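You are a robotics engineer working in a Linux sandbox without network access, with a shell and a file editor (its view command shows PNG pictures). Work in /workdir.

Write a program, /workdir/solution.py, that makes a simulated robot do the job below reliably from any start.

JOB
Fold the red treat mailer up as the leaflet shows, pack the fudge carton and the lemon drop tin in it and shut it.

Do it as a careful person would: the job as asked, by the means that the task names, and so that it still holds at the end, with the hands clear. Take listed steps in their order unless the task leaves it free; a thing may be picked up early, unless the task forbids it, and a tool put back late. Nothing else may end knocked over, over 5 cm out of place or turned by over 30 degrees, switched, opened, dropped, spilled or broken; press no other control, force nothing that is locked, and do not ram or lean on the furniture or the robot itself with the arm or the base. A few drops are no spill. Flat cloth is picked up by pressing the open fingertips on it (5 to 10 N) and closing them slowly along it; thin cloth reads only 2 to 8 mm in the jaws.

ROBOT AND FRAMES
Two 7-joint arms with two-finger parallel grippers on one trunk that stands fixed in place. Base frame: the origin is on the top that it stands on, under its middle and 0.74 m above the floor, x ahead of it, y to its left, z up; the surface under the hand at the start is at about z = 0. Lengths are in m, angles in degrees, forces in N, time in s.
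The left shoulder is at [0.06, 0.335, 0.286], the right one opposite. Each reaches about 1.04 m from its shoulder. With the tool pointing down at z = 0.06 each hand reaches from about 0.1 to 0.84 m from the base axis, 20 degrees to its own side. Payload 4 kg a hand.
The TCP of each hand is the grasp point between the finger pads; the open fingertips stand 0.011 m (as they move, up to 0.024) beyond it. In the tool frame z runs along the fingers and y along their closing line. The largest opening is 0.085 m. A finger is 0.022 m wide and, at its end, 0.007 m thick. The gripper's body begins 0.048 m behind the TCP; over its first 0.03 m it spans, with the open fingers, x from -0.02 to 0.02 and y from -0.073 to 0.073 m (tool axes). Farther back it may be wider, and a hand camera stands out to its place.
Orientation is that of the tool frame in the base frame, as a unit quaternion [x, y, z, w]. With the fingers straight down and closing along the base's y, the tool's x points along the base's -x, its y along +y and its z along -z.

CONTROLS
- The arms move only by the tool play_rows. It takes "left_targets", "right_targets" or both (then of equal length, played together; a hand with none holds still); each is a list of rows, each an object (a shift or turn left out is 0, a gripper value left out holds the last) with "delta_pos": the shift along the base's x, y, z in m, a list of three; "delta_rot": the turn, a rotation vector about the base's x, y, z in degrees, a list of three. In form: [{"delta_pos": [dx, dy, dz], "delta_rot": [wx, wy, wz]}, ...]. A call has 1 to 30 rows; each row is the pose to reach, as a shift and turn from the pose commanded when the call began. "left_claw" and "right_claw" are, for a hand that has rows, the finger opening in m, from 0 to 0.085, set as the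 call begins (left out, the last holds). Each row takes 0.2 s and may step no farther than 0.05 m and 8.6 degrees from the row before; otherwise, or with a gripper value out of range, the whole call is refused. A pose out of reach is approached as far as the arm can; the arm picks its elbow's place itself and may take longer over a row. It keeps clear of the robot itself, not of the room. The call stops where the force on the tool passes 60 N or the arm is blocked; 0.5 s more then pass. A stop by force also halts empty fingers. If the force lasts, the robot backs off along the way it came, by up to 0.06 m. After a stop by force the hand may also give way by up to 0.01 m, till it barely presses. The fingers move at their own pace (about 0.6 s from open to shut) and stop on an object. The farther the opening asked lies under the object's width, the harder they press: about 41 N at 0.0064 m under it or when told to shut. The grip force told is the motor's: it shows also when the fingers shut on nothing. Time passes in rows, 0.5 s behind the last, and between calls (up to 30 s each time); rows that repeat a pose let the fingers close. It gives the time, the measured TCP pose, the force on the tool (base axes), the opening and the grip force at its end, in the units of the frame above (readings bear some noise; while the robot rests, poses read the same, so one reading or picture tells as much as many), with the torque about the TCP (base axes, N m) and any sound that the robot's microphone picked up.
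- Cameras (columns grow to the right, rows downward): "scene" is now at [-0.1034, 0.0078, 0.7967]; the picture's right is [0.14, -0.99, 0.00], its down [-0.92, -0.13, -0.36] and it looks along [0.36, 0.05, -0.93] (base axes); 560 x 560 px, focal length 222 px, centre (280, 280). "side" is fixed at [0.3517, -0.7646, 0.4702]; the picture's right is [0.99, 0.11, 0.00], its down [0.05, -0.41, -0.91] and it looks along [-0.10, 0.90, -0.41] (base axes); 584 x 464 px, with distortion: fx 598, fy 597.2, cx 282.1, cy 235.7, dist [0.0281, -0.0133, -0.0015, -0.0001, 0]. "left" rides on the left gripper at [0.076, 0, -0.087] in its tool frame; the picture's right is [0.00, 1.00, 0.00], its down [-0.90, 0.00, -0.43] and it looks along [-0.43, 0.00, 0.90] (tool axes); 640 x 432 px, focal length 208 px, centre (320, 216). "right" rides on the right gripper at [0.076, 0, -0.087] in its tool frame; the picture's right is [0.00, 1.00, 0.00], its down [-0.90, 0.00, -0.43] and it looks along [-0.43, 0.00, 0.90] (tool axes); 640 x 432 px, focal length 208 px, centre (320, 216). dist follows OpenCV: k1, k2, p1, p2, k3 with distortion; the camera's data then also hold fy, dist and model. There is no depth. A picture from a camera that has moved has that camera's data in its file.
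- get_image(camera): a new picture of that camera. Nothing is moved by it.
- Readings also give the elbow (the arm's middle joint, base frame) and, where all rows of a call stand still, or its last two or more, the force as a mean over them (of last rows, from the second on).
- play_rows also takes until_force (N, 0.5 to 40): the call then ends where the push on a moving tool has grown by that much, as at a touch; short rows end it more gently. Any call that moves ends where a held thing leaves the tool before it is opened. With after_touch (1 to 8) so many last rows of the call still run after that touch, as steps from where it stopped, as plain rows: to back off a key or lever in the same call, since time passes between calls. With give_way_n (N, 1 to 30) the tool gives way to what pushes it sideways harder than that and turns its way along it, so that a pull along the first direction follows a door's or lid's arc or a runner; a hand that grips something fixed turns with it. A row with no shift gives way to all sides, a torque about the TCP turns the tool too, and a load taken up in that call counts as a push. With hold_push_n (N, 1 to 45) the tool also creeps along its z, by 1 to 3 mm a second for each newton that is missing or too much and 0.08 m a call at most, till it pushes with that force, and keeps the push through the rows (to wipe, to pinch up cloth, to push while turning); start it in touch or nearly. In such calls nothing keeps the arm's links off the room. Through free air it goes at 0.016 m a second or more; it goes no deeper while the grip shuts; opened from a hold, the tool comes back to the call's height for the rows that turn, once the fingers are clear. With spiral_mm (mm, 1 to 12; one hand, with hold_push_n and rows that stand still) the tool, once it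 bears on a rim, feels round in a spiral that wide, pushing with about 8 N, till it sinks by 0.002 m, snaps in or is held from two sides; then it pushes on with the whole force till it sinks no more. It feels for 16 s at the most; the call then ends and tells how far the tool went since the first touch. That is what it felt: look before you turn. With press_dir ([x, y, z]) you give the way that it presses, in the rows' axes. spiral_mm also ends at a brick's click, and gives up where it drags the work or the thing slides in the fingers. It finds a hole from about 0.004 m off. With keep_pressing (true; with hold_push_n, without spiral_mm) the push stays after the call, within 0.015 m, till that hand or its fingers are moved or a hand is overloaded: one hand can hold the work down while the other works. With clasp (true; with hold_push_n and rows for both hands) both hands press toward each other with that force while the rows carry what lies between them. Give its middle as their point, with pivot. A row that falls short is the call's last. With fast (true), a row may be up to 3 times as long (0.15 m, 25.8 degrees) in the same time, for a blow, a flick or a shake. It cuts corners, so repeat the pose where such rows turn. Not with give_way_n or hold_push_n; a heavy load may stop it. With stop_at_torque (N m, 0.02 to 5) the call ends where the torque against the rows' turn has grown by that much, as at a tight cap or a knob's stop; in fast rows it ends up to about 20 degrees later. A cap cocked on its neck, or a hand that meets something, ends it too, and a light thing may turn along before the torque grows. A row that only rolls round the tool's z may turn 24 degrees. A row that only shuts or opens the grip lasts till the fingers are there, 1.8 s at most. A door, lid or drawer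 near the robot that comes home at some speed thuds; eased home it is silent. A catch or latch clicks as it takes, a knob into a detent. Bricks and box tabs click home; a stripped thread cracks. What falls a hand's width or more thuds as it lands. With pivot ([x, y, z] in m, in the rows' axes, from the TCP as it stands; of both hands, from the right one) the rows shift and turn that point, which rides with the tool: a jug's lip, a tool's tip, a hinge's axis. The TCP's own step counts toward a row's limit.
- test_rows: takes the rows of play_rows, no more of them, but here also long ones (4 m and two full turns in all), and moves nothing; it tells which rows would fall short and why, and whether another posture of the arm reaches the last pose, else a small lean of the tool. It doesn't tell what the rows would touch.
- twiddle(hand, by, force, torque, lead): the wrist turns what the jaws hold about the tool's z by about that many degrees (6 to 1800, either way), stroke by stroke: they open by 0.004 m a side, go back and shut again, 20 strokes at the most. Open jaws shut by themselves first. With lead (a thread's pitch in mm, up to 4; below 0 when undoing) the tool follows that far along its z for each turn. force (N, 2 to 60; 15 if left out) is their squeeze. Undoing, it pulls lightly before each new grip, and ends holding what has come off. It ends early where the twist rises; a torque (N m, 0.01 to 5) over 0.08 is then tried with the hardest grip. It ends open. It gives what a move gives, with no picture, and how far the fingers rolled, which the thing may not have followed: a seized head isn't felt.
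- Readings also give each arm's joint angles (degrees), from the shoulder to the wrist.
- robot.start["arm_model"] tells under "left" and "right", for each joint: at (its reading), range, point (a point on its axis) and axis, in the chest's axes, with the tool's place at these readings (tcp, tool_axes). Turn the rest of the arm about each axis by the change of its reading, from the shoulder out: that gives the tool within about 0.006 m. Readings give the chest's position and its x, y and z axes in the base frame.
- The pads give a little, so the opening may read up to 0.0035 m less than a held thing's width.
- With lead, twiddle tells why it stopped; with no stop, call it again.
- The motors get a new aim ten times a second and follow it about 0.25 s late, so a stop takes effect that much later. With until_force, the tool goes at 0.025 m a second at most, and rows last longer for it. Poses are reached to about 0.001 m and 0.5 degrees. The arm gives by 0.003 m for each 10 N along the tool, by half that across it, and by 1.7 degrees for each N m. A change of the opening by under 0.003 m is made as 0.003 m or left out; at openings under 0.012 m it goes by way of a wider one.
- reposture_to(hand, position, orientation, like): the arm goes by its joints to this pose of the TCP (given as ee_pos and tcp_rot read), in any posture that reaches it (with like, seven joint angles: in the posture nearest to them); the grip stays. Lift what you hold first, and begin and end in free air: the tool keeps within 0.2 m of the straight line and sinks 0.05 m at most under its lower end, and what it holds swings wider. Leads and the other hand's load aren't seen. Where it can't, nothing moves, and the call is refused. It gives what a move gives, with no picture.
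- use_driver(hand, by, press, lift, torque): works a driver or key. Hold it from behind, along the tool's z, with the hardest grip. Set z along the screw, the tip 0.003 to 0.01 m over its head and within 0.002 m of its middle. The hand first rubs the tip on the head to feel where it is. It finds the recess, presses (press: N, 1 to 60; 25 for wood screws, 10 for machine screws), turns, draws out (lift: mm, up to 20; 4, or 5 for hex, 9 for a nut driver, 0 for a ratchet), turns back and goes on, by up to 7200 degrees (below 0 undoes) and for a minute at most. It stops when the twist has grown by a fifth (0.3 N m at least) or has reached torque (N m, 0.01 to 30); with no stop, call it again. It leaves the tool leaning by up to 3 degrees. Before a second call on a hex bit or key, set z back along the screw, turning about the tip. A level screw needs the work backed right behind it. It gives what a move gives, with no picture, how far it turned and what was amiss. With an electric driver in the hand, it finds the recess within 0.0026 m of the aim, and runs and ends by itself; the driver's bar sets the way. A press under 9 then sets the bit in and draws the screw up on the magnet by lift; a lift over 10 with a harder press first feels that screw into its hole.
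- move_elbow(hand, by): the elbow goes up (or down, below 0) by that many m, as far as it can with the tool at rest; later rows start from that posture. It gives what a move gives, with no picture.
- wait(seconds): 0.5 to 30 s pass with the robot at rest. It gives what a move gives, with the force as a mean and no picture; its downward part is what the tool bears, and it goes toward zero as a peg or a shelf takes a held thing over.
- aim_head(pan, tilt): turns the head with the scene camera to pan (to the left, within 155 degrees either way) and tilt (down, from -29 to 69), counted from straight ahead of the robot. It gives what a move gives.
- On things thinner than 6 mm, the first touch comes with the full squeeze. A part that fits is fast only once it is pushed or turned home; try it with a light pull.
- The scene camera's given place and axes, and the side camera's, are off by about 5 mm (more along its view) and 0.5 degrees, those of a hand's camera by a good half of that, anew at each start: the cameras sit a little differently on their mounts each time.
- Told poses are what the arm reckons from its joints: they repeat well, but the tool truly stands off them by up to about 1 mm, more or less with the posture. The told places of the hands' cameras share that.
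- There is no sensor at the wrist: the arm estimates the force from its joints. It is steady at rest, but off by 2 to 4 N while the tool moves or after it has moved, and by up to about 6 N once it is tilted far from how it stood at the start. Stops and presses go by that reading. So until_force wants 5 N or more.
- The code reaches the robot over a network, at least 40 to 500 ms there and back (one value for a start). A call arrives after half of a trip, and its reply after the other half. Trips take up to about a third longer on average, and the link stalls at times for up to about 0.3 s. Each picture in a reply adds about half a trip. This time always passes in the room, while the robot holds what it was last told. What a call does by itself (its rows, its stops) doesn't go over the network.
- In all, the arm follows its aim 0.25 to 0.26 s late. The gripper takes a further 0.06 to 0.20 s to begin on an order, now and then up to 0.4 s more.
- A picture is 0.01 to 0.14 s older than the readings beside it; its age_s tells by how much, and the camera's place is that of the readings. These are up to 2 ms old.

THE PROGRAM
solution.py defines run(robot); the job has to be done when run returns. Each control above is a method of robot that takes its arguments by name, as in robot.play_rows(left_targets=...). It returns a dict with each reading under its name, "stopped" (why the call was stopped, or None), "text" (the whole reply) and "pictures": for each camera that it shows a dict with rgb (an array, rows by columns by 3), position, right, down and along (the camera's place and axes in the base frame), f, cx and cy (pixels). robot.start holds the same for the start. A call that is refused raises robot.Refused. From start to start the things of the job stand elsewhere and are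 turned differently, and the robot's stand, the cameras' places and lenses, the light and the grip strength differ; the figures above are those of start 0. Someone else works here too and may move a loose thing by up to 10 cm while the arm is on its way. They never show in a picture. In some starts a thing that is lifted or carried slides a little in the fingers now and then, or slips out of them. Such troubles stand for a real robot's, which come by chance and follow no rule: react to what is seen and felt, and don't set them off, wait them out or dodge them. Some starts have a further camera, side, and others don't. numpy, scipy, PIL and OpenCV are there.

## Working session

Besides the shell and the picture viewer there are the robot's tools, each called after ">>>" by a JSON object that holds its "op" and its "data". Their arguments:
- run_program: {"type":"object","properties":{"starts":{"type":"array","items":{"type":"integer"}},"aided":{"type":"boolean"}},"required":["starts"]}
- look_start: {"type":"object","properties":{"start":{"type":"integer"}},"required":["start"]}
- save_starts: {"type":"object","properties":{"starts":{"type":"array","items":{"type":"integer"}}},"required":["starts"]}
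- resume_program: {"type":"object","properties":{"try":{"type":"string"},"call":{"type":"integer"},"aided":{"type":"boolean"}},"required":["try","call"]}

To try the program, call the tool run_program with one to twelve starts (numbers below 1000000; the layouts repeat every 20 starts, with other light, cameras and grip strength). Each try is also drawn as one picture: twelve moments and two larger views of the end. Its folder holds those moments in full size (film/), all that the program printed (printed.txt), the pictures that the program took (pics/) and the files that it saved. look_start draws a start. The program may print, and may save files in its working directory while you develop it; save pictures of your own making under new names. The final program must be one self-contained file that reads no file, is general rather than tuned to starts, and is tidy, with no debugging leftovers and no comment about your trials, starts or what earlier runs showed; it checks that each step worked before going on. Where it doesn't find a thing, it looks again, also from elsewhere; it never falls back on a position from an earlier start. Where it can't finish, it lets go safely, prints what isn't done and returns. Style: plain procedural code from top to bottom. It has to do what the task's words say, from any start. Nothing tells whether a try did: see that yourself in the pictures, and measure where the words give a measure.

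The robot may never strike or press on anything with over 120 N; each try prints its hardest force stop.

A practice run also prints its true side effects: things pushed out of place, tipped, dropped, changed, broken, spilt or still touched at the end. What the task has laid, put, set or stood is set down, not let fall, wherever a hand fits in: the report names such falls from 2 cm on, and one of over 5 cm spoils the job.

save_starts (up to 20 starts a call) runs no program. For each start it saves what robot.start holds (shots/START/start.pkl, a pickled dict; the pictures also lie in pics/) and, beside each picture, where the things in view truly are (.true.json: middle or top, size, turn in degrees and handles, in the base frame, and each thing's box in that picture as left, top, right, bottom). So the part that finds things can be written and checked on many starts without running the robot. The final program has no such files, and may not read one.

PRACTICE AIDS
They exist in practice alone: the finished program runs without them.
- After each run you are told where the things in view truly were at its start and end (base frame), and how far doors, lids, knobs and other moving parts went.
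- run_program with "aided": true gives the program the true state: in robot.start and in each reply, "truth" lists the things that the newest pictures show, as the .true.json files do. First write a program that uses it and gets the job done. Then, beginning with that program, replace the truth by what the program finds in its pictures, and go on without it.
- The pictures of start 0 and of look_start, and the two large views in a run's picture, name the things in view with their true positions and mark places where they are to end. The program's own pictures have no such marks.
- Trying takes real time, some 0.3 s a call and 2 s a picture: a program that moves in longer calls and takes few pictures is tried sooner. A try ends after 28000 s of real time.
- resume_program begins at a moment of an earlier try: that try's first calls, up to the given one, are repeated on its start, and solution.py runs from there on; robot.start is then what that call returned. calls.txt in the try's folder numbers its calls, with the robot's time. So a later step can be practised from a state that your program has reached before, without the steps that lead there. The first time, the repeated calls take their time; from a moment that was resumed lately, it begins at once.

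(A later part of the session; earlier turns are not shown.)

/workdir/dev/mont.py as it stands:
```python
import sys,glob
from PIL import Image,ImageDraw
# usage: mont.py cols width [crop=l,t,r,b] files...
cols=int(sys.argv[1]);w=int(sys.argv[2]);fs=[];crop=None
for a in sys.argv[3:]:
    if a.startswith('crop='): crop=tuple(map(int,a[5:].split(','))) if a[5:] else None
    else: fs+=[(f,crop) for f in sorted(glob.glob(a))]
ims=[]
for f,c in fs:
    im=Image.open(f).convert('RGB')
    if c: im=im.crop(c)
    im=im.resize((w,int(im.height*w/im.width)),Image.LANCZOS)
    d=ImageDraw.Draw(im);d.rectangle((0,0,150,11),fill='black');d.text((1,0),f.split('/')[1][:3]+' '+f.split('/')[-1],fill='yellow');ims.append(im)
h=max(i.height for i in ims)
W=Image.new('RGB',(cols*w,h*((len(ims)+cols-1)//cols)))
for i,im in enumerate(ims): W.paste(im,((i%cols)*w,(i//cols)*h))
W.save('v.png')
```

```bash
cd /workdir; ls dev; cat mk.sh; cat dev/dbg.py
```

```text
dbg.py
e1.py
e2.py
e3.py
ears.pkl
g.py
lib.py
mock.py
mont.py
ortho.py
p0_core.py
p2_place.py
p3_fold.py
roll1.pkl
sides.pkl
sim.py
top.py
walls.pkl
#!/bin/bash
# usage: mk.sh 'body of run'   -> solution.py (dev build)
cd /workdir; (cat dev/p[0-9]_*.py dev/dbg.py; python3 - "$1" <<'P'
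import sys,textwrap
print("\ndef run(robot):\n    begin(robot)\n    try:\n"+textwrap.indent(sys.argv[1],' '*8)+"\n    except GiveUp as e:\n        LOOK['GIVEUP']=('side','scene'); note('GIVEUP', str(e))")
P
) > solution.py; python3 -m py_compile solution.py
# ---- development only
SHORT = {"front wall": "fw", "back wall": "bw", "lid": "lid", "tuck flap": "tf"}
def true_now(cams=("side",)):
    seen = {}
    for c in cams:
        for t in state["robot"].get_image(camera=c).get("truth") or []:
            n = t["name"].replace("red treat mailer ", "")
            seen[SHORT.get(n, "".join(w[0] for w in n.split()) if "now" in t and " " in n else n)] = t
    return seen
def note(what, *vals):
    r = state["reading"]
    s = " ".join(str(np.round(v, 1)) if not isinstance(v, (str, bool, np.bool_)) else str(v) for v in vals)
    if "touch" in vars(state["robot"]) or what in LOOK:
        T = true_now(LOOK.get(what, ("side",))); m = T.get("red treat mailer")
        if m:
            d = turned(1000 * np.array(m["centre"][:2]) - state["box"][:2], -state["box"][2])
            s += " | off %.1f %.1f %.1f tilt %d" % (*d, wrap(m["yaw"] - state["box"][2]), m["tilt"])
        s += " " + " ".join("%s=%.0f" % (n, t["now"]) for n, t in sorted(T.items()) if abs(t.get("now", 0)) > 1.5 and re.search(ONLY[0], n))
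    if "touch" in vars(state["robot"]):
        s += "\n      touch " + " ".join("%s~%s:%.0f" % (a.replace("left_", "L").replace("right_", "R"), b, f) for (a, b), f in state["robot"].touch.items() if f > .5 and not ("pad" in a and b in ("floor", "table", "fw", "tf", "bw", "lid"))); state["robot"].touch.clear()
    elif ELB[0]:
        s += " | elb L%s R%s q7 %d %d" % (np.round(np.array(r["left_elbow"][1:]) * 100).astype(int), np.round(np.array(r["right_elbow"][1:]) * 100).astype(int), r["left_joint angles"][6], r["right_joint angles"][6])
    print("%4.0f %s %s" % (r["time_s"], what, s.replace("\n      touch ", " || ")))
def true_box(cams=("scene",)):
    m = true_now(cams)["red treat mailer"]
    state["box"] = np.array([1000 * m["centre"][0], 1000 * m["centre"][1], m["yaw"]])
def begin(robot):
    state.update(robot=robot if "touch" in vars(robot) else trace(robot), reading=robot.start, pose={})
    for h in HANDS: state["pose"][h] = measured(h)
    if "touch" in vars(robot):
        for h in HANDS: state["pose"][h][3] = -180 if h == "left" else 180
LOOK = {}; ONLY = ['.']; ELB = [0]
def err(*hands):
    return " ".join("%s d%s z%.1f F%s" % (h[0].upper(), np.round((measured(h) - state["pose"][h])[:3], 1), measured(h)[2], np.round(force(h)).astype(int)) for h in hands or HANDS)
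def trace(robot):
    real = robot.play_rows
    def call(**k):
        r = real(**k)
        if r["stopped"] or "sound" in r["text"].lower(): print("     >", (r["stopped"] or "")[:70], *[l[:90] for l in r["text"].split("\n") if "sound" in l.lower()])
        return r
    class Proxy:
        def __getattr__(s, n): return call if n == "play_rows" else getattr(robot, n)
    return Proxy()
```

```bash
cd /workdir; cat dev/p0_core.py; cat dev/p3_fold.py; sed -n '/^def run/,$p' solution.py
```

```text
import re

import numpy as np
import cv2
from scipy.optimize import least_squares
from scipy.spatial.transform import Rotation

# ---------------------------------------------------------------- moving the hands
# A hand pose is [x, y, z, turn, lean_x, lean_y] in the base frame: the TCP, the compass direction of the
# camera side of the hand, and how far the wrist leans toward +x and +y.

HANDS = ("left", "right")
TURN_FROM = {"left": -225.0, "right": -135.0}   # the wrist's travel spans a full turn from here
FINGERS_DOWN = Rotation.from_euler("x", 180, degrees=True)
CARD = 3.1

state = {}


class GiveUp(Exception):
    """A step could not be brought about."""


def unit(angle):
    return np.array([np.cos(np.radians(angle)), np.sin(np.radians(angle))])


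def turned(points, angle):
    c, s = unit(angle)
    return np.asarray(points, float) @ np.array([[c, s], [-s, c]])


def wrap(angle):
    return (angle + 180.0) % 360.0 - 180.0


def orientation(pose):
    lean = Rotation.from_rotvec([-pose[5], pose[4], 0.0], degrees=True)
    return lean * Rotation.from_euler("z", pose[3], degrees=True) * FINGERS_DOWN


def tip_length(opening):
    """How far the fingertips stand beyond the TCP."""
    return np.sqrt(57.5 ** 2 - (opening / 2 - 5.7) ** 2) - 33.2


def measured(hand):
    reading = state["reading"]
    rot = Rotation.from_quat(reading[hand + "_tcp_rot"])
    tail = rot.apply([0, 0, -1.0])
    lean = tail[:2] / max(np.hypot(*tail[:2]), 1e-9) * np.degrees(np.arccos(np.clip(tail[2], -1, 1)))
    side = (Rotation.from_rotvec([lean[1], -lean[0], 0.0], degrees=True) * rot).apply([1.0, 0, 0])
    near = reading[hand + "_joint angles"][6] * (-1 if hand == "left" else 1)
    near = state["pose"][hand][3] if hand in state["pose"] else near
    turn = near + wrap(np.degrees(np.arctan2(side[1], side[0])) - near)
    return np.r_[1000 * np.array(reading[hand + "_ee_pos"]), turn, lean]


def force(hand):
    return np.array(state["reading"][hand + "_force"], float)


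def opening(hand):
    return 1000 * state["reading"][hand + "_gripper_width"]


def at(hand, tip, turn, lean=(0, 0), jaws=0.0, nose=(0, 0), frame=None):
    """Pose that puts the fingertips' middle, or the point 'nose' (tool x, y) beside it, at 'tip' of a frame."""
    x, y, yaw = state["box"] if frame is None else frame
    pose = np.zeros(6)
    pose[3] = TURN_FROM[hand] + (turn + yaw - TURN_FROM[hand]) % 360
    pose[4:] = turned(lean, yaw)
    pose[:3] = np.r_[turned(tip[:2], yaw) + (x, y), tip[2]] - orientation(pose).apply([*nose, tip_length(jaws)])
    return pose


def raised(pose, by):
    return pose + np.array([0, 0, by, 0, 0, 0])


def in_rows(start, way, speed, count=None):
    """Even steps along the waypoints: 'speed' mm a second at the most, and within a row's turn."""
    knots = np.array([start, *way])
    steps = np.diff(knots, axis=0)
    spin = np.hypot(steps[:, 4], steps[:, 5]) + np.abs(steps[:, 3])
    length = np.maximum(np.linalg.norm(steps[:, :3], axis=1) / (0.2 * speed), spin / 8.2)
    if count is None:
        cuts = np.maximum(np.ceil(length - 1e-6), 1).astype(int)
        return [a + step * (i + 1) / n for a, step, n in zip(knots, steps, cuts) for i in range(n)]
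    along = np.r_[0, np.cumsum(length + 1e-6)]
    return [np.array([np.interp(t, along, column) for column in knots.T])
            for t in np.linspace(0, along[-1], count + 1)[1:]]


def play(rows, jaws, carrying=False, **options):
    """Play the hands' rows, 30 to a call; False if the robot stopped them."""
    claws = {hand + "_claw": float(width) / 1000 for hand, width in jaws.items() if width is not None}
    while any(rows.values()):
        targets = {}
        for hand, poses in rows.items():
            start = state["pose"][hand]
            back = orientation(start).inv()
            targets[hand + "_targets"] = [
                {"delta_pos": ((pose[:3] - start[:3]) / 1000).tolist(),
                 "delta_rot": (orientation(pose) * back).as_rotvec(degrees=True).tolist()} for pose in poses[:30]]
            state["pose"][hand] = poses[:30][-1]
        state["reading"] = state["robot"].play_rows(**targets, **claws, **options)
        stopped, claws = state["reading"]["stopped"], {}
        if not stopped:
            rows = {hand: poses[30:] for hand, poses in rows.items()}
            continue
        # A stop leaves both hands where they stand, without any push.
        wanted, state["pose"] = state["pose"], {hand: measured(hand) for hand in HANDS}
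        if carrying or "left the tool" not in stopped:
            return False
        # The robot takes card that both fingers only touched for a load: go on from where it stopped.
        row = re.search(r"row (\d+)", stopped)
        row = min(int(row.group(1)) if row else 30, len(poses[:30])) - 1
        rest = {hand: rows[hand][row:] if hand in rows else [wanted[hand]] * len(poses[row:]) for hand in HANDS}
        count = max(len(in_rows(state["pose"][hand], rest[hand][:1], 150.0)) for hand in HANDS)
        rows = {hand: in_rows(state["pose"][hand], rest[hand][:1], 150.0, count) + rest[hand][1:] for hand in HANDS}
    return True


def go(hand, way, speed=200.0, jaws=None, pause=0.0, **options):
    """Move one hand along waypoints, then stay there for 'pause' seconds."""
    rows = in_rows(state["pose"][hand], way, speed)
    done = play({hand: rows + rows[-1:] * int(round(pause / 0.2))}, {hand: jaws}, **options)
    if not done and "until_force" not in options:
        raise GiveUp("the %s hand was stopped: %s" % (hand, state["reading"]["stopped"]))
    return done


def fly(ways, speed=220.0, jaws=None):
    """Move one or both hands along waypoints that end in free air, and make sure they got there."""
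    rows = {hand: in_rows(state["pose"][hand], way, speed) for hand, way in ways.items()}
    count = max(len(poses) for poses in rows.values())
    if not play({hand: poses + poses[-1:] * (count - len(poses)) for hand, poses in rows.items()}, jaws or {}):
        raise GiveUp("a hand was stopped on its way: %s" % state["reading"]["stopped"])
    for hand, way in ways.items():
        for attempt in range(3):
            off = measured(hand) - way[-1]
            if np.linalg.norm(off[:3]) < 2.0 and np.abs(off[3:]).max() < 1.5:
                break
            if attempt == 2:
                raise GiveUp("the %s hand does not get to its place" % hand)
            state["pose"][hand] = measured(hand)
            go(hand, way[-1:], 100.0)


def set_jaws(hand, width, pause=0.4):
    go(hand, [state["pose"][hand]], jaws=width, pause=pause)


def over(hand, pose, height):
    """Waypoints up to a height, across, and down to the pose."""
    here = state["pose"][hand]
    up, across = raised(here, max(height - here[2], 0)), raised(pose, max(height - pose[2], 0))
    return [up, across, pose]


def press(hand, pose, newtons=25.0):
    """Lower the fingertips onto the card at this pose until the arm's give bears on it with about that force."""
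    before = force(hand)[2]
    depth = 1.5 + 0.3 * newtons
    go(hand, [raised(pose, 3), pose, raised(pose, -depth)], 60.0)
    for attempt in range(3):
        missing = newtons - (force(hand)[2] - before)
        if missing < 0.25 * newtons:
            return depth
        depth += min(0.3 * missing, 4.0)
        go(hand, [raised(pose, -depth)], 30.0)
    raise GiveUp("the %s hand finds nothing to press on" % hand)
# ---------------------------------------------------------------- folding

def flap_pose(hand, hinge, out, corner, lean, turn):
    """Shut fingers behind a flap, their leading corner at (outward, up) from the flap's hinge."""
    nose = -11.0 if abs(wrap(turn - out)) < 90 else 11.0
    return at(hand, np.r_[hinge + corner[0] * unit(out), corner[1]], turn, lean * unit(out), nose=(nose, 0))


def hold_pose(hand, spot, turn, lean, jaws=85.0):
    """Spread fingertips on the flat card, the hand leaning toward its camera side."""
    return at(hand, (*spot, CARD), turn, lean * unit(turn), jaws=jaws, nose=(11 * np.sign(lean), 0))


def behind_flap(hand, hinge, out, length, angle, overlap, lean, turn):
    """Pose in which the fingers bear a flap at this angle, reaching 'overlap' past its free edge."""
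    edge = length * unit(angle) + CARD / 2 * unit(angle - 90) + (0, CARD / 2)
    return flap_pose(hand, hinge, out, edge - overlap * unit(max(angle, 90 - lean)), lean, turn)


def peel(hand, hinge, out, length, turn):
    """Lift a flat flap by friction: a steady push on its cut edge while the fingertips rise along its arc."""
    inward = np.r_[-unit(out + state["box"][2]), 0.0]

    def pose(outward, up, lean=0.0):
        return flap_pose(hand, hinge, out, (outward, up), lean, turn)

    def lift(push, level, lean):
        fly({hand: [raised(state["pose"][hand], 2), pose(length + 12, 26), pose(length + 10, 6)]}, 120.0)
        go(hand, [pose(length + 8, level)], 30.0)
        arc = [pose(length * unit(angle)[0] - 1, level + length * unit(angle)[1], lean * angle / 30)
               for angle in (0,) * 9 + (1, 3, 7, 12, 18, 24, 30)]
        play({hand: arc}, {}, hold_push_n=push, press_dir=inward.tolist())
        state["pose"][hand] = measured(hand)
        note("lift", err(hand), (measured(hand) - arc[-1])[:3] @ inward)
        return -force(hand) @ inward > push / 2

    for push in (14, 16, 18):
        if lift(push, -0.3, 0):
            break
    # The crease now keeps the flap ajar: take its edge again, higher up on the fingers.
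    lift(9, 0.5, 22)


def swing_up(hand, hinge, out, length, turn, to, pause):
    """Carry a peeled flap to an angle and hold it there for the crease to set."""
    way = [behind_flap(hand, hinge, out, length, angle, 11, 25, turn) for angle in np.linspace(45, to, int(to / 10))]
    go(hand, way, 50.0, pause=pause)
    note("swung", hand, force(hand))
    return way[::-1]


def fold_front_wall():
    hinge = np.array([50.0, -51.4])
    hold = hold_pose("left", (25, 10), 90, 25)
    fly({"left": over("left", raised(hold, 20), 60),
         "right": over("right", flap_pose("right", hinge, -90, (70, 20), 0, -90), 110)},
        jaws={"left": 85, "right": 0})
    press("left", hold, 34)
    peel("right", hinge, -90, 58, -90)
    back = swing_up("right", hinge, -90, 58, -90, 145, 8.0)
    fly({"right": back[1:9:2] + [flap_pose("right", hinge, -90, (45, 60), 20, -90)]}, 120.0)
    note("front wall")


def fold_back_wall():
    # Raise the tuck flap to serve as a handle.
    hinge = np.array([45.0, 209.1])
    hold = hold_pose("right", (20, 165), -90, 30)
    fly({"left": [raised(state["pose"]["left"], 60), flap_pose("left", hinge, 90, (64, 70), 0, 90),
                  flap_pose("left", hinge, 90, (64, 20), 0, 90)]}, jaws={"left": 0})
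    fly({"right": over("right", raised(hold, 20), 110)}, jaws={"right": 85})
    press("right", hold, 34)
    peel("left", hinge, 90, 52, 90)
    back = swing_up("left", hinge, 90, 52, 90, 105, 0.4)
    fly({"left": back[1:6:2] + [flap_pose("left", hinge, 90, (50, 70), 10, 90)]}, 120.0)
    note("tuck")
    hold = hold_pose("right", (36, 5), -90, 30)
    fly({"right": over("right", raised(hold, 20), 65)})
    press("right", hold, 30)
    fly({"left": [at("left", (-30, 222, 66), 0, jaws=0), at("left", (-30, 222, 20), 0)]}, jaws={"left": 85})
    go("left", [at("left", (-30, 209.1, 20), 0)], 40.0, jaws=0, pause=0.8)
    note("gripped", opening("left"))

    # Draw lid and back wall upright by it.
    def drawn(angle):
        crease = np.array([51.4, CARD / 2]) + np.interp(angle, [0, 30], [157.7, 157.0]) * unit(angle)
        tilt = np.interp(angle, [0, 45, 96], [90, 94, 103])
        y, z = crease + 18.5 * unit(tilt)
        return at("left", (-30, y, z), 0, (0, 90 - tilt))
    go("left", [drawn(a) for a in np.linspace(0, 96, 15)], 110.0, pause=2.0)
    note("drawn", force("left"), force("right"))
    go("left", [drawn(a) for a in np.linspace(90, 56, 6)], 150.0)
    set_jaws("left", 85)
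    side = hold_pose("right", (193, 0), 0, 0, jaws=70)
    fly({"left": [raised(state["pose"]["left"], 60), at("left", (55, 250, 220), 90, (0, 20))],
         "right": over("right", raised(side, 20), 110)}, jaws={"right": 70})
    note("let go")

    # Push the wall on from behind, past upright, so that it springs back to nearly upright.
    press("right", side, 28)
    hinge = np.array([60.0, 51.4])
    fly({"left": [flap_pose("left", hinge, 90, (190, 90), 40, 90), flap_pose("left", hinge, 90, (125, 30), 54, 90)]},
        jaws={"left": 0})
    way = [behind_flap("left", hinge, 90, 58, a, 11, np.interp(a, [80, 137], [54, 35]), 90)
           for a in np.linspace(45, 146, 12)]
    go("left", way, 70.0, pause=12.0)
    note("swung", force("left"))
    fly({"left": way[-3:3:-2] + [flap_pose("left", hinge, 90, (95, 70), 45, 90)]}, 120.0)
    note("back wall")


def hand_at(side):
    """The hand that belongs to that end of the box (+1 or -1 along its x)."""
    return HANDS[side > 0]


def wall_grip(side, box=None, z=30.0, y=-51.4, tilt=0.0):
    """That end's hand on the front wall; with a tilt it raises the box's other end off the table."""
    x, z = turned((-38.0, z), -tilt) + (93.0, 0.0)
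    return at(hand_at(side), (x * side, y, z), 90 - 90 * side, ((15 + tilt) * side, 0), frame=box)


def grip_front_wall(side):
    """Take the front wall with that end's hand; the other hand then lets go of it."""
    hand, other = hand_at(side), hand_at(-side)
    fly({hand: over(hand, wall_grip(side, z=70, y=-57), 125)}, jaws={hand: 45})
    go(hand, [wall_grip(side, y=-54)], 100.0)
    go(hand, [wall_grip(side)], 30.0, jaws=0, pause=0.6)
    if opening(hand) < 1:
        raise GiveUp("the front wall is not in the fingers")
    if state.get("holder") == other:
        set_jaws(other, 30)
        fly({other: [wall_grip(-side, z=85)]})
    state["holder"] = hand


def slide_box(side, goal):
    """That end's hand slides the box to another pose by the front wall."""
    start = state["box"]
    count = int(abs(goal[2] - start[2]) / 8) + 1
    go(hand_at(side), [wall_grip(side, start + (goal - start) * (i + 1) / count) for i in range(count)], 120.0)
    state["box"] = goal
    note("slid")


def ear_pose(side, end, angle, clear=0.0, z=29.0):
    """Shut fingers on the outer face of an ear that is folded by this angle; end is -1 at the front wall."""
    along, normal = unit(angle), unit(angle - 90)
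    reach = np.interp(angle, [40, 100, 150], [38, 26, 36]) if end > 0 else 36
    x, y = np.array([90.0, -57.0 if end > 0 else -51.4]) + reach * along + (np.abs(normal) @ (11, 7) + 1.5 + clear) * normal
    lean = (46, np.interp(angle, [0, 70], [0, -15])) if end > 0 else (14, 3)
    return at(hand_at(side), (x * side, -y * end, z), 90 - 90 * side, (lean[0] * side, lean[1]))


def fold_ears(side):
    """Sweep each ear round, well past square, so that it springs back to about square."""
    hand = hand_at(side)

    def outside(y, z, lean):
        return at(hand, (175 * side, y, z), 90 - 90 * side, (lean * side, 0))
    fly({hand: over(hand, outside(-20, 70, 25), 110)}, jaws={hand: 0})
    for end, approach in ((1, outside(78, 29, 38)), (-1, outside(-78, 25, 14))):
        fly({hand: [approach, ear_pose(side, end, 0, 14)]})
        go(hand, [ear_pose(side, end, angle) for angle in np.linspace(0, 160, 14)], 70.0, pause=1.6)
        note("ear", err(hand))
        fly({hand: [ear_pose(side, end, 130), ear_pose(side, end, 105), ear_pose(side, end, 80, 8),
                    outside(0, 25, 20)]}, 150.0)
    note("ears")


def side_pose(side, x, z, lean, aside, jaws=0.0):
    """Fingers astride a side wall, the gripping face of the outer fingertip at x, z; 'aside' clears the lid."""
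    return at(hand_at(side), (x * side, -6, z), 90, (lean * side, -aside), jaws=jaws, nose=(0, side * jaws / 2))


def raise_side(side):
    """Tilt the box to get the fingers under that side's flap, and carry the flap up."""
    hand, holder = hand_at(side), hand_at(-side)
    fly({hand: over(hand, side_pose(side, 236, 15, 25, 0), 50)}, jaws={hand: 0})
    go(holder, [wall_grip(-side, tilt=9)], 20.0)
    go(hand, [side_pose(side, 218, 17, 28, 0), side_pose(side, 206, 30, 30, 0)], 100.0)
    go(holder, [wall_grip(-side, tilt=tilt) for tilt in (6, 4, 2, 1, 0)], 20.0)
    note("caught")
    go(hand, [side_pose(side, 186, 57, 30, 0), side_pose(side, 160, 80, 32, 3)], 70.0)


def right_back_wall(side):
    """Push the back wall upright from behind its end and ease off, so that its ear lies low enough for the roll."""
    hand = hand_at(side)

    def pose(x, y, lean=48):
        return at(hand, (x * side, y, 26), 90 - 90 * side, (lean * side, 12))
    fly({hand: over(hand, pose(170, 80, 30), 100) + [pose(120, 80), pose(84, 78)]}, jaws={hand: 0})
    go(hand, [pose(84, 68), pose(84, 55)], 25.0, pause=0.4)
    note("nudged", err(hand))
    go(hand, [pose(84, 68)], 10.0)
    fly({hand: [pose(84, 74), pose(120, 80), pose(170, 80, 30)]})
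    note("eased")


def roll_side(side):
    """Roll the inner wall over the ears and pinch it to the outer wall until its tab clicks."""
    hand = hand_at(side)
    go(hand, [side_pose(side, *knot, 50) for knot in ((165, 62, 36, 5), (145, 43, 40, 8), (118, 45, 40, 11),
                                                      (97, 48, 38, 14))], 60.0, jaws=50)
    note("over", err(hand))
    go(hand, [side_pose(side, *knot, 34) for knot in ((97, 46, 32, 16), (97, 36, 16, 22), (97, 26, 0, 22))],
       50.0, jaws=34)
    note("rolled", err(hand))
    go(hand, [side_pose(side, 96, 26, 0, 22, 20)], 40.0, jaws=20)
    go(hand, [side_pose(side, 95, 26, 0, 22, 10)], 25.0, jaws=0, pause=0.6)
    note("pinched", opening(hand), err(hand))
    go(hand, [side_pose(side, 95, 19, 0, 22, 10)], 25.0, pause=0.4)
    note("pushed", opening(hand), err(hand))
    set_jaws(hand, 26)
    fly({hand: [side_pose(side, 103, 80, 0, 22, 26), side_pose(side, 150, 90, 10, 15, 26)]})
    note("side")
def run(robot):
    begin(robot)
    try:
        LOOK["h"]=LOOK["nudged"]=LOOK["eased"]=LOOK["caught"]=("side","scene"); ONLY[0]="^(l|bw|fw)"
        state["box"]=SIDES_POSE+(0,30,0); state["holder"]="left"
        grip_front_wall(1);slide_box(1,SIDES_POSE+(0,-30,0))
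        side=-1;hand="left"
        right_back_wall(side);raise_side(side);note("h","up")
        go(hand, [side_pose(side, *knot, 50) for knot in ((165, 62, 36, 5), (145, 43, 40, 8), (118, 45, 40, 11),(97, 48, 38, 14))], 60.0, jaws=50);note("h","over",err(hand))
        go(hand, [side_pose(side, 97, 46, 32, 16, 34)], 50.0, jaws=34);note("h","1",err(hand))
        go(hand, [side_pose(side, 97, 36, 16, 22, 34)], 50.0);note("h","2",err(hand))
        go(hand, [side_pose(side, 96, 26, 0, 22, 34)], 50.0);note("h","3",err(hand))
        for w in (20,14,10):
            go(hand, [side_pose(side, 95, 26, 0, 22, w)], 40.0, jaws=w,pause=.4);note("h",opening(hand),err(hand))
        go(hand, [side_pose(side, 95, 14, 0, 22, 10)], 25.0,pause=.4);note("h",opening(hand),err(hand))
    except GiveUp as e:
        LOOK['GIVEUP']=('side','scene'); note('GIVEUP', str(e))
```

>>> {"op": "resume_program", "data": {"try": "029_start13", "call": 129, "aided": true}}

```text
start 13: the program ran to its end; ended at 285 s after 47 calls; force stops 0; side effects: treat box front is still touched; treat box left side is still touched; treat box left inner is still touched; picture: runs/030_start13/film.png
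truly, at the start (base frame, m): red treat mailer middle [0.36, -0.087, 0.002], turned -29.0 degrees; fudge carton middle [0.44, -0.376, 0.009], turned -93.0 degrees; red treat mailer inside top [0.362, -0.084, 0.003], turned -29.0 degrees; lemon drop tin middle [0.256, -0.338, 0.009], turned -63.0 degrees; red treat mailer back wall middle [0.399, -0.017, 0.002], turned to -0.0 degrees (shut 90.0, open 0.0); red treat mailer front wall middle [0.321, -0.157, 0.002], turned to 0.0 degrees (shut 90.0, open 0.0); red treat mailer left back ear middle [0.3, 0.037, 0.002], turned to 0.0 degrees (shut 90.0, open 0.0); red treat mailer left outer wall middle [0.253, -0.027, 0.002], turned to -0.0 degrees (shut 90.0, open 0.0); red treat mailer right back ear middle [0.497, -0.073, 0.002], turned to 0.0 degrees (shut 90.0, open 0.0); red treat mailer lid middle [0.438, 0.052, 0.002], turned to -0.0 degrees (shut 90.0, open 0.0); red treat mailer right outer wall middle [0.467, -0.147, 0.002], turned to -0.0 degrees (shut 90.0, open 0.0); red treat mailer left wall top middle [0.225, -0.011, 0.002], turned to -0.0 degrees (shut 90.0, open 0.0); red treat mailer left front ear middle [0.223, -0.101, 0.002], turned to -0.0 degrees (shut 90.0, open 0.0); red treat mailer left lid wing middle [0.348, 0.103, 0.002], turned to 0.0 degrees (shut 90.0, open 0.0); red treat mailer right front ear middle [0.419, -0.211, 0.002], turned to -0.0 degrees (shut 90.0, open 0.0); red treat mailer right wall top middle [0.495, -0.163, 0.002], turned to -0.0 degrees (shut 90.0, open 0.0)
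truly, at the end (base frame, m): red treat mailer middle [0.408, -0.031, 0.002], turned -89.0 degrees; fudge carton middle [0.44, -0.376, 0.009], turned -93.0 degrees; red treat mailer inside top [0.412, -0.031, 0.003], turned -89.0 degrees; lemon drop tin middle [0.256, -0.338, 0.009], turned -63.0 degrees; red treat mailer left wall top middle [0.407, 0.063, 0.06], turned to 76.9 degrees (shut 90.0, open 0.0); red treat mailer left outer wall middle [0.407, 0.064, 0.031], turned to 86.6 degrees (shut 90.0, open 0.0); red treat mailer left front ear middle [0.378, 0.059, 0.029], turned to 89.2 degrees (shut 90.0, open 0.0); red treat mailer left inner wall middle [0.407, 0.033, 0.052], turned to 35.1 degrees (shut 90.0, open 0.0); red treat mailer right front ear middle [0.381, -0.122, 0.029], turned to 87.1 degrees (shut 90.0, open 0.0); red treat mailer left back ear middle [0.442, 0.06, 0.033], turned to 88.7 degrees (shut 90.0, open 0.0); red treat mailer front wall middle [0.357, -0.031, 0.03], turned to 90.3 degrees (shut 90.0, open 0.0); red treat mailer right inner wall middle [0.41, -0.139, 0.065], turned to 71.1 degrees (shut 90.0, open 0.0); red treat mailer right outer wall middle [0.41, -0.143, 0.023], turned to 48.0 degrees (shut 90.0, open 0.0); red treat mailer right wall top middle [0.41, -0.163, 0.048], turned to 32.4 degrees (shut 90.0, open 0.0); red treat mailer right back ear middle [0.445, -0.124, 0.033], turned to 79.9 degrees (shut 90.0, open 0.0); red treat mailer left lid wing middle [0.482, 0.074, 0.107], turned to 0.1 degrees (shut 90.0, open 0.0)
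truly, parts that move: red treat mailer back wall turns from 90 (shut) to 0 (open) degrees: -0 at the start, -0 to 92.7 on the way, 79.1 at the end; red treat mailer front wall turns from 90 (shut) to 0 (open) degrees: 0 at the start, 0 to 91.6 on the way, 90.3 at the end; red treat mailer left back ear turns from 90 (shut) to 0 (open) degrees: 0 at the start, 0 to 96.7 on the way, 88.7 at the end; red treat mailer left outer wall turns from 90 (shut) to 0 (open) degrees: -0 at the start, -0 to 90.6 on the way, 86.6 at the end; red treat mailer right back ear turns from 90 (shut) to 0 (open) degrees: 0 at the start, 0 to 90 on the way, 79.9 at the end; red treat mailer lid turns from 90 (shut) to 0 (open) degrees: -0 at the start, -0.8 to -0 on the way, -0.7 at the end; red treat mailer right outer wall turns from 90 (shut) to 0 (open) degrees: -0 at the start, -0 to 90.5 on the way, 48 at the end; red treat mailer left wall top turns from 90 (shut) to 0 (open) degrees: -0 at the start, -0 to 76.9 on the way, 76.9 at the end
 254 slid 
 259 nudged L d[1.2 0.9 0.6] z42.2 F[ 4  4 -1] | off -0.0 -3.0 1.0 tilt 0 bw=93 fw=90 lbe=78 lfe=88
 263 eased  | off 1.0 -0.0 0.0 tilt 0 bw=81 fw=90 lbe=78
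 270 caught  | off 1.0 -0.0 0.0 tilt 1 bw=79 fw=90 lbe=78 lfe=88 liw=8 low=15 lwt=9
 272 h up | off 1.0 -0.0 0.0 tilt 1 fw=90 lbe=78 lfe=88 liw=8 low=49 lwt=8
 275 h over L d[-0.1  1.3 -0.5] z78.7 F[2 4 3] | off 3.0 -1.0 0.0 tilt 0 fw=90 lbe=91 lfe=93 liw=10 low=91 lwt=31
 276 h 1 L d[0.1 0.2 2.4] z76.1 F[0 2 6] | off 3.0 -1.0 0.0 tilt 0 fw=90 lbe=91 lfe=93 liw=8 low=90 lwt=34
 277 h 2 L d[ 2.2 -0.7  4.2] z65.4 F[4 2 9] | off 2.0 -1.0 0.0 tilt 0 fw=90 lbe=93 lfe=90 liw=15 low=90 lwt=55
 279 h 3 L d[1.8 1.6 3.9] z51.4 F[ 5  4 11] | off 2.0 -1.0 0.0 tilt 0 fw=90 lbe=97 lfe=90 liw=34 low=90 lwt=70
 281 h 39.5 L d[ 1.  -1.   2.8] z51.2 F[ 4 -2  8] | off 1.0 -2.0 1.0 tilt 0 fw=90 lbe=93 lfe=89 liw=31 low=88 lwt=76
 282 h 39.5 L d[ 0.9 -2.1  2.6] z51.1 F[ 4 -2  7] | off 1.0 -2.0 1.0 tilt 0 fw=90 lbe=88 lfe=89 liw=32 low=86 lwt=76
 283 h 39.5 L d[ 0.8 -3.7  2.6] z51.1 F[ 3 -4  6] | off 1.0 -2.0 1.0 tilt 0 fw=90 lbe=88 lfe=89 liw=32 low=86 lwt=77
 285 h 39.9 L d[ 1.7 -3.7 11.2] z47.7 F[ 4 -1 25] | off 1.0 -2.0 1.0 tilt 0 fw=90 lbe=89 lfe=89 liw=35 low=87 lwt=77
```

```bash
cd /workdir; ls runs/030_start13/pics | tail -30 | tr '\n' ' '; python3 dev/mont.py 3 520 crop=150,80,450,330 $(ls runs/030_start13/pics/*side.png | tail -9)
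```

```text
194_scene.json 194_scene.png 196_side.json 196_side.png 197_scene.json 197_scene.png 199_side.json 199_side.png 200_scene.json 200_scene.png 202_side.json 202_side.png 203_scene.json 203_scene.png 205_side.json 205_side.png 206_scene.json 206_scene.png 208_side.json 208_side.png 209_scene.json 209_scene.png 211_side.json 211_side.png 212_scene.json 212_scene.png 214_side.json 214_side.png 215_scene.json 215_scene.png 
```

View /workdir/v.png

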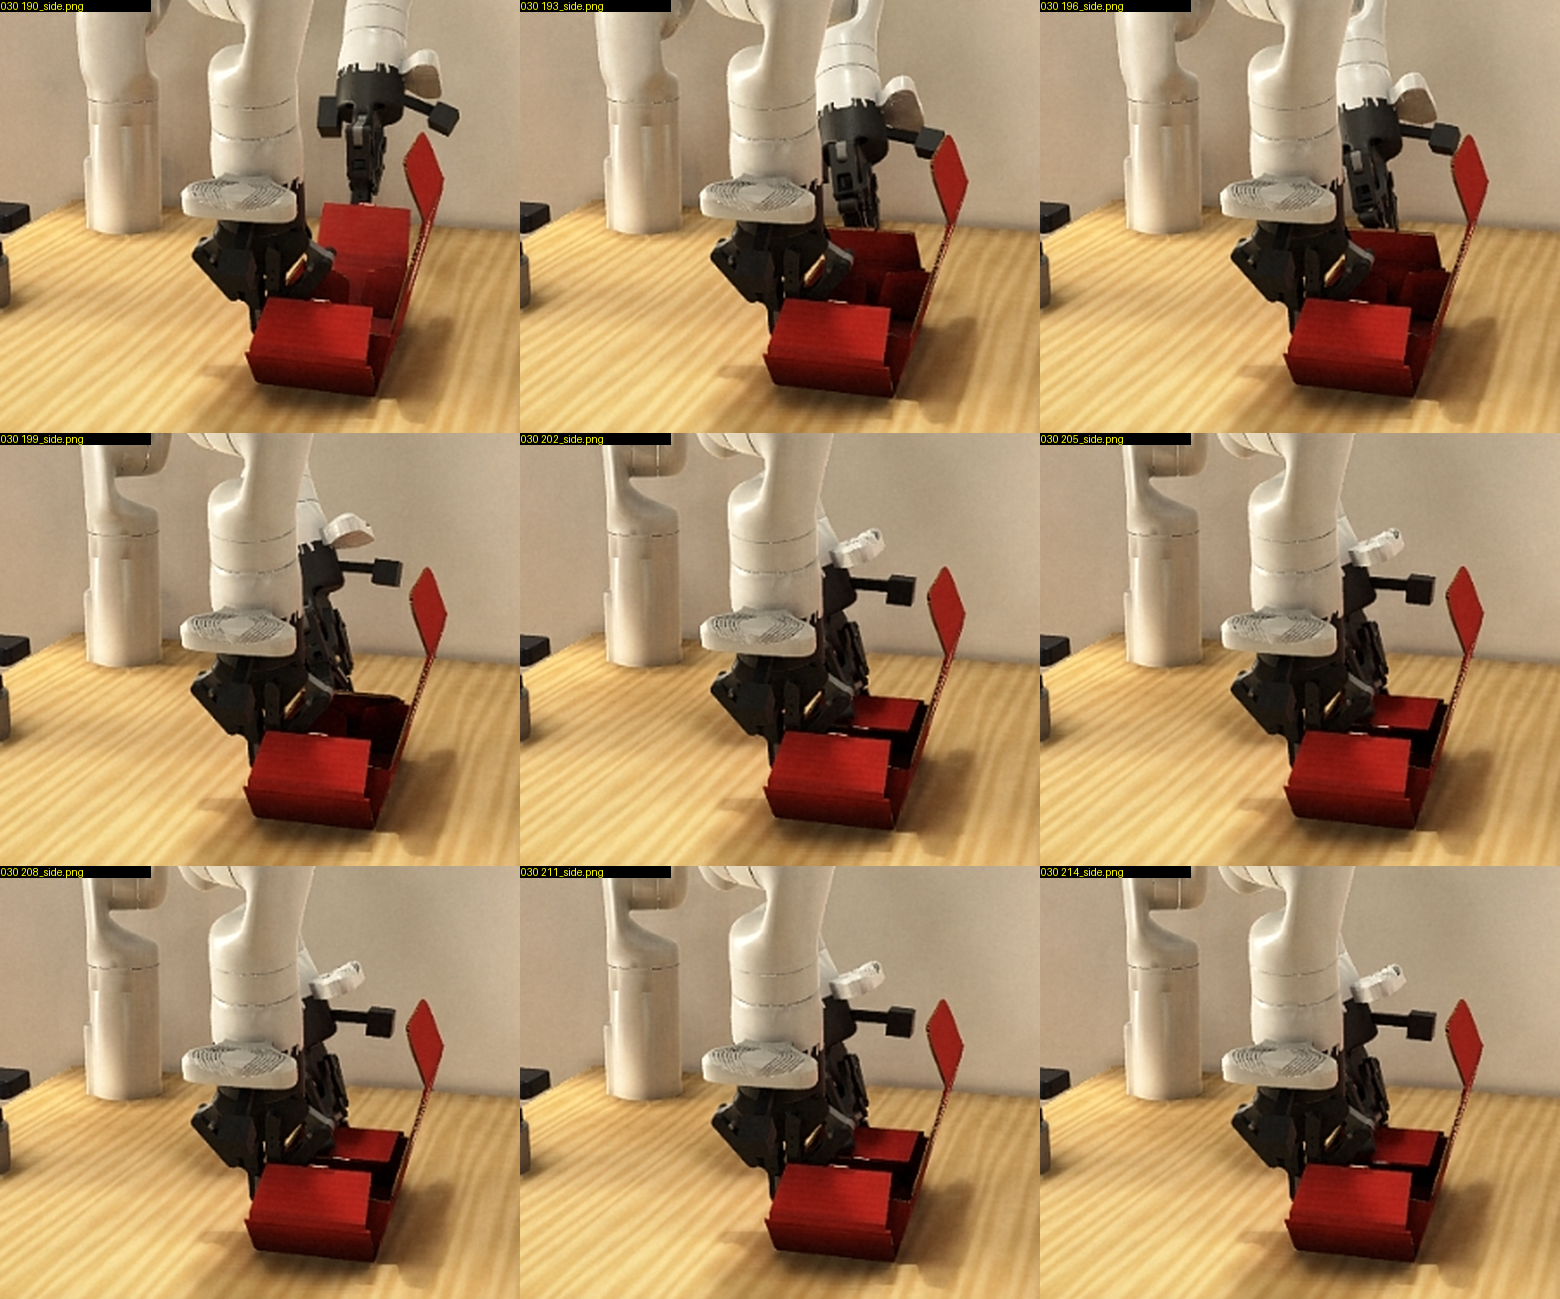

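```bash
cd /workdir; python3 dev/mont.py 3 520 crop=200,150,380,330 $(ls runs/030_start13/pics/*scene.png | tail -9|head -6)
```

```text
(no output)
```

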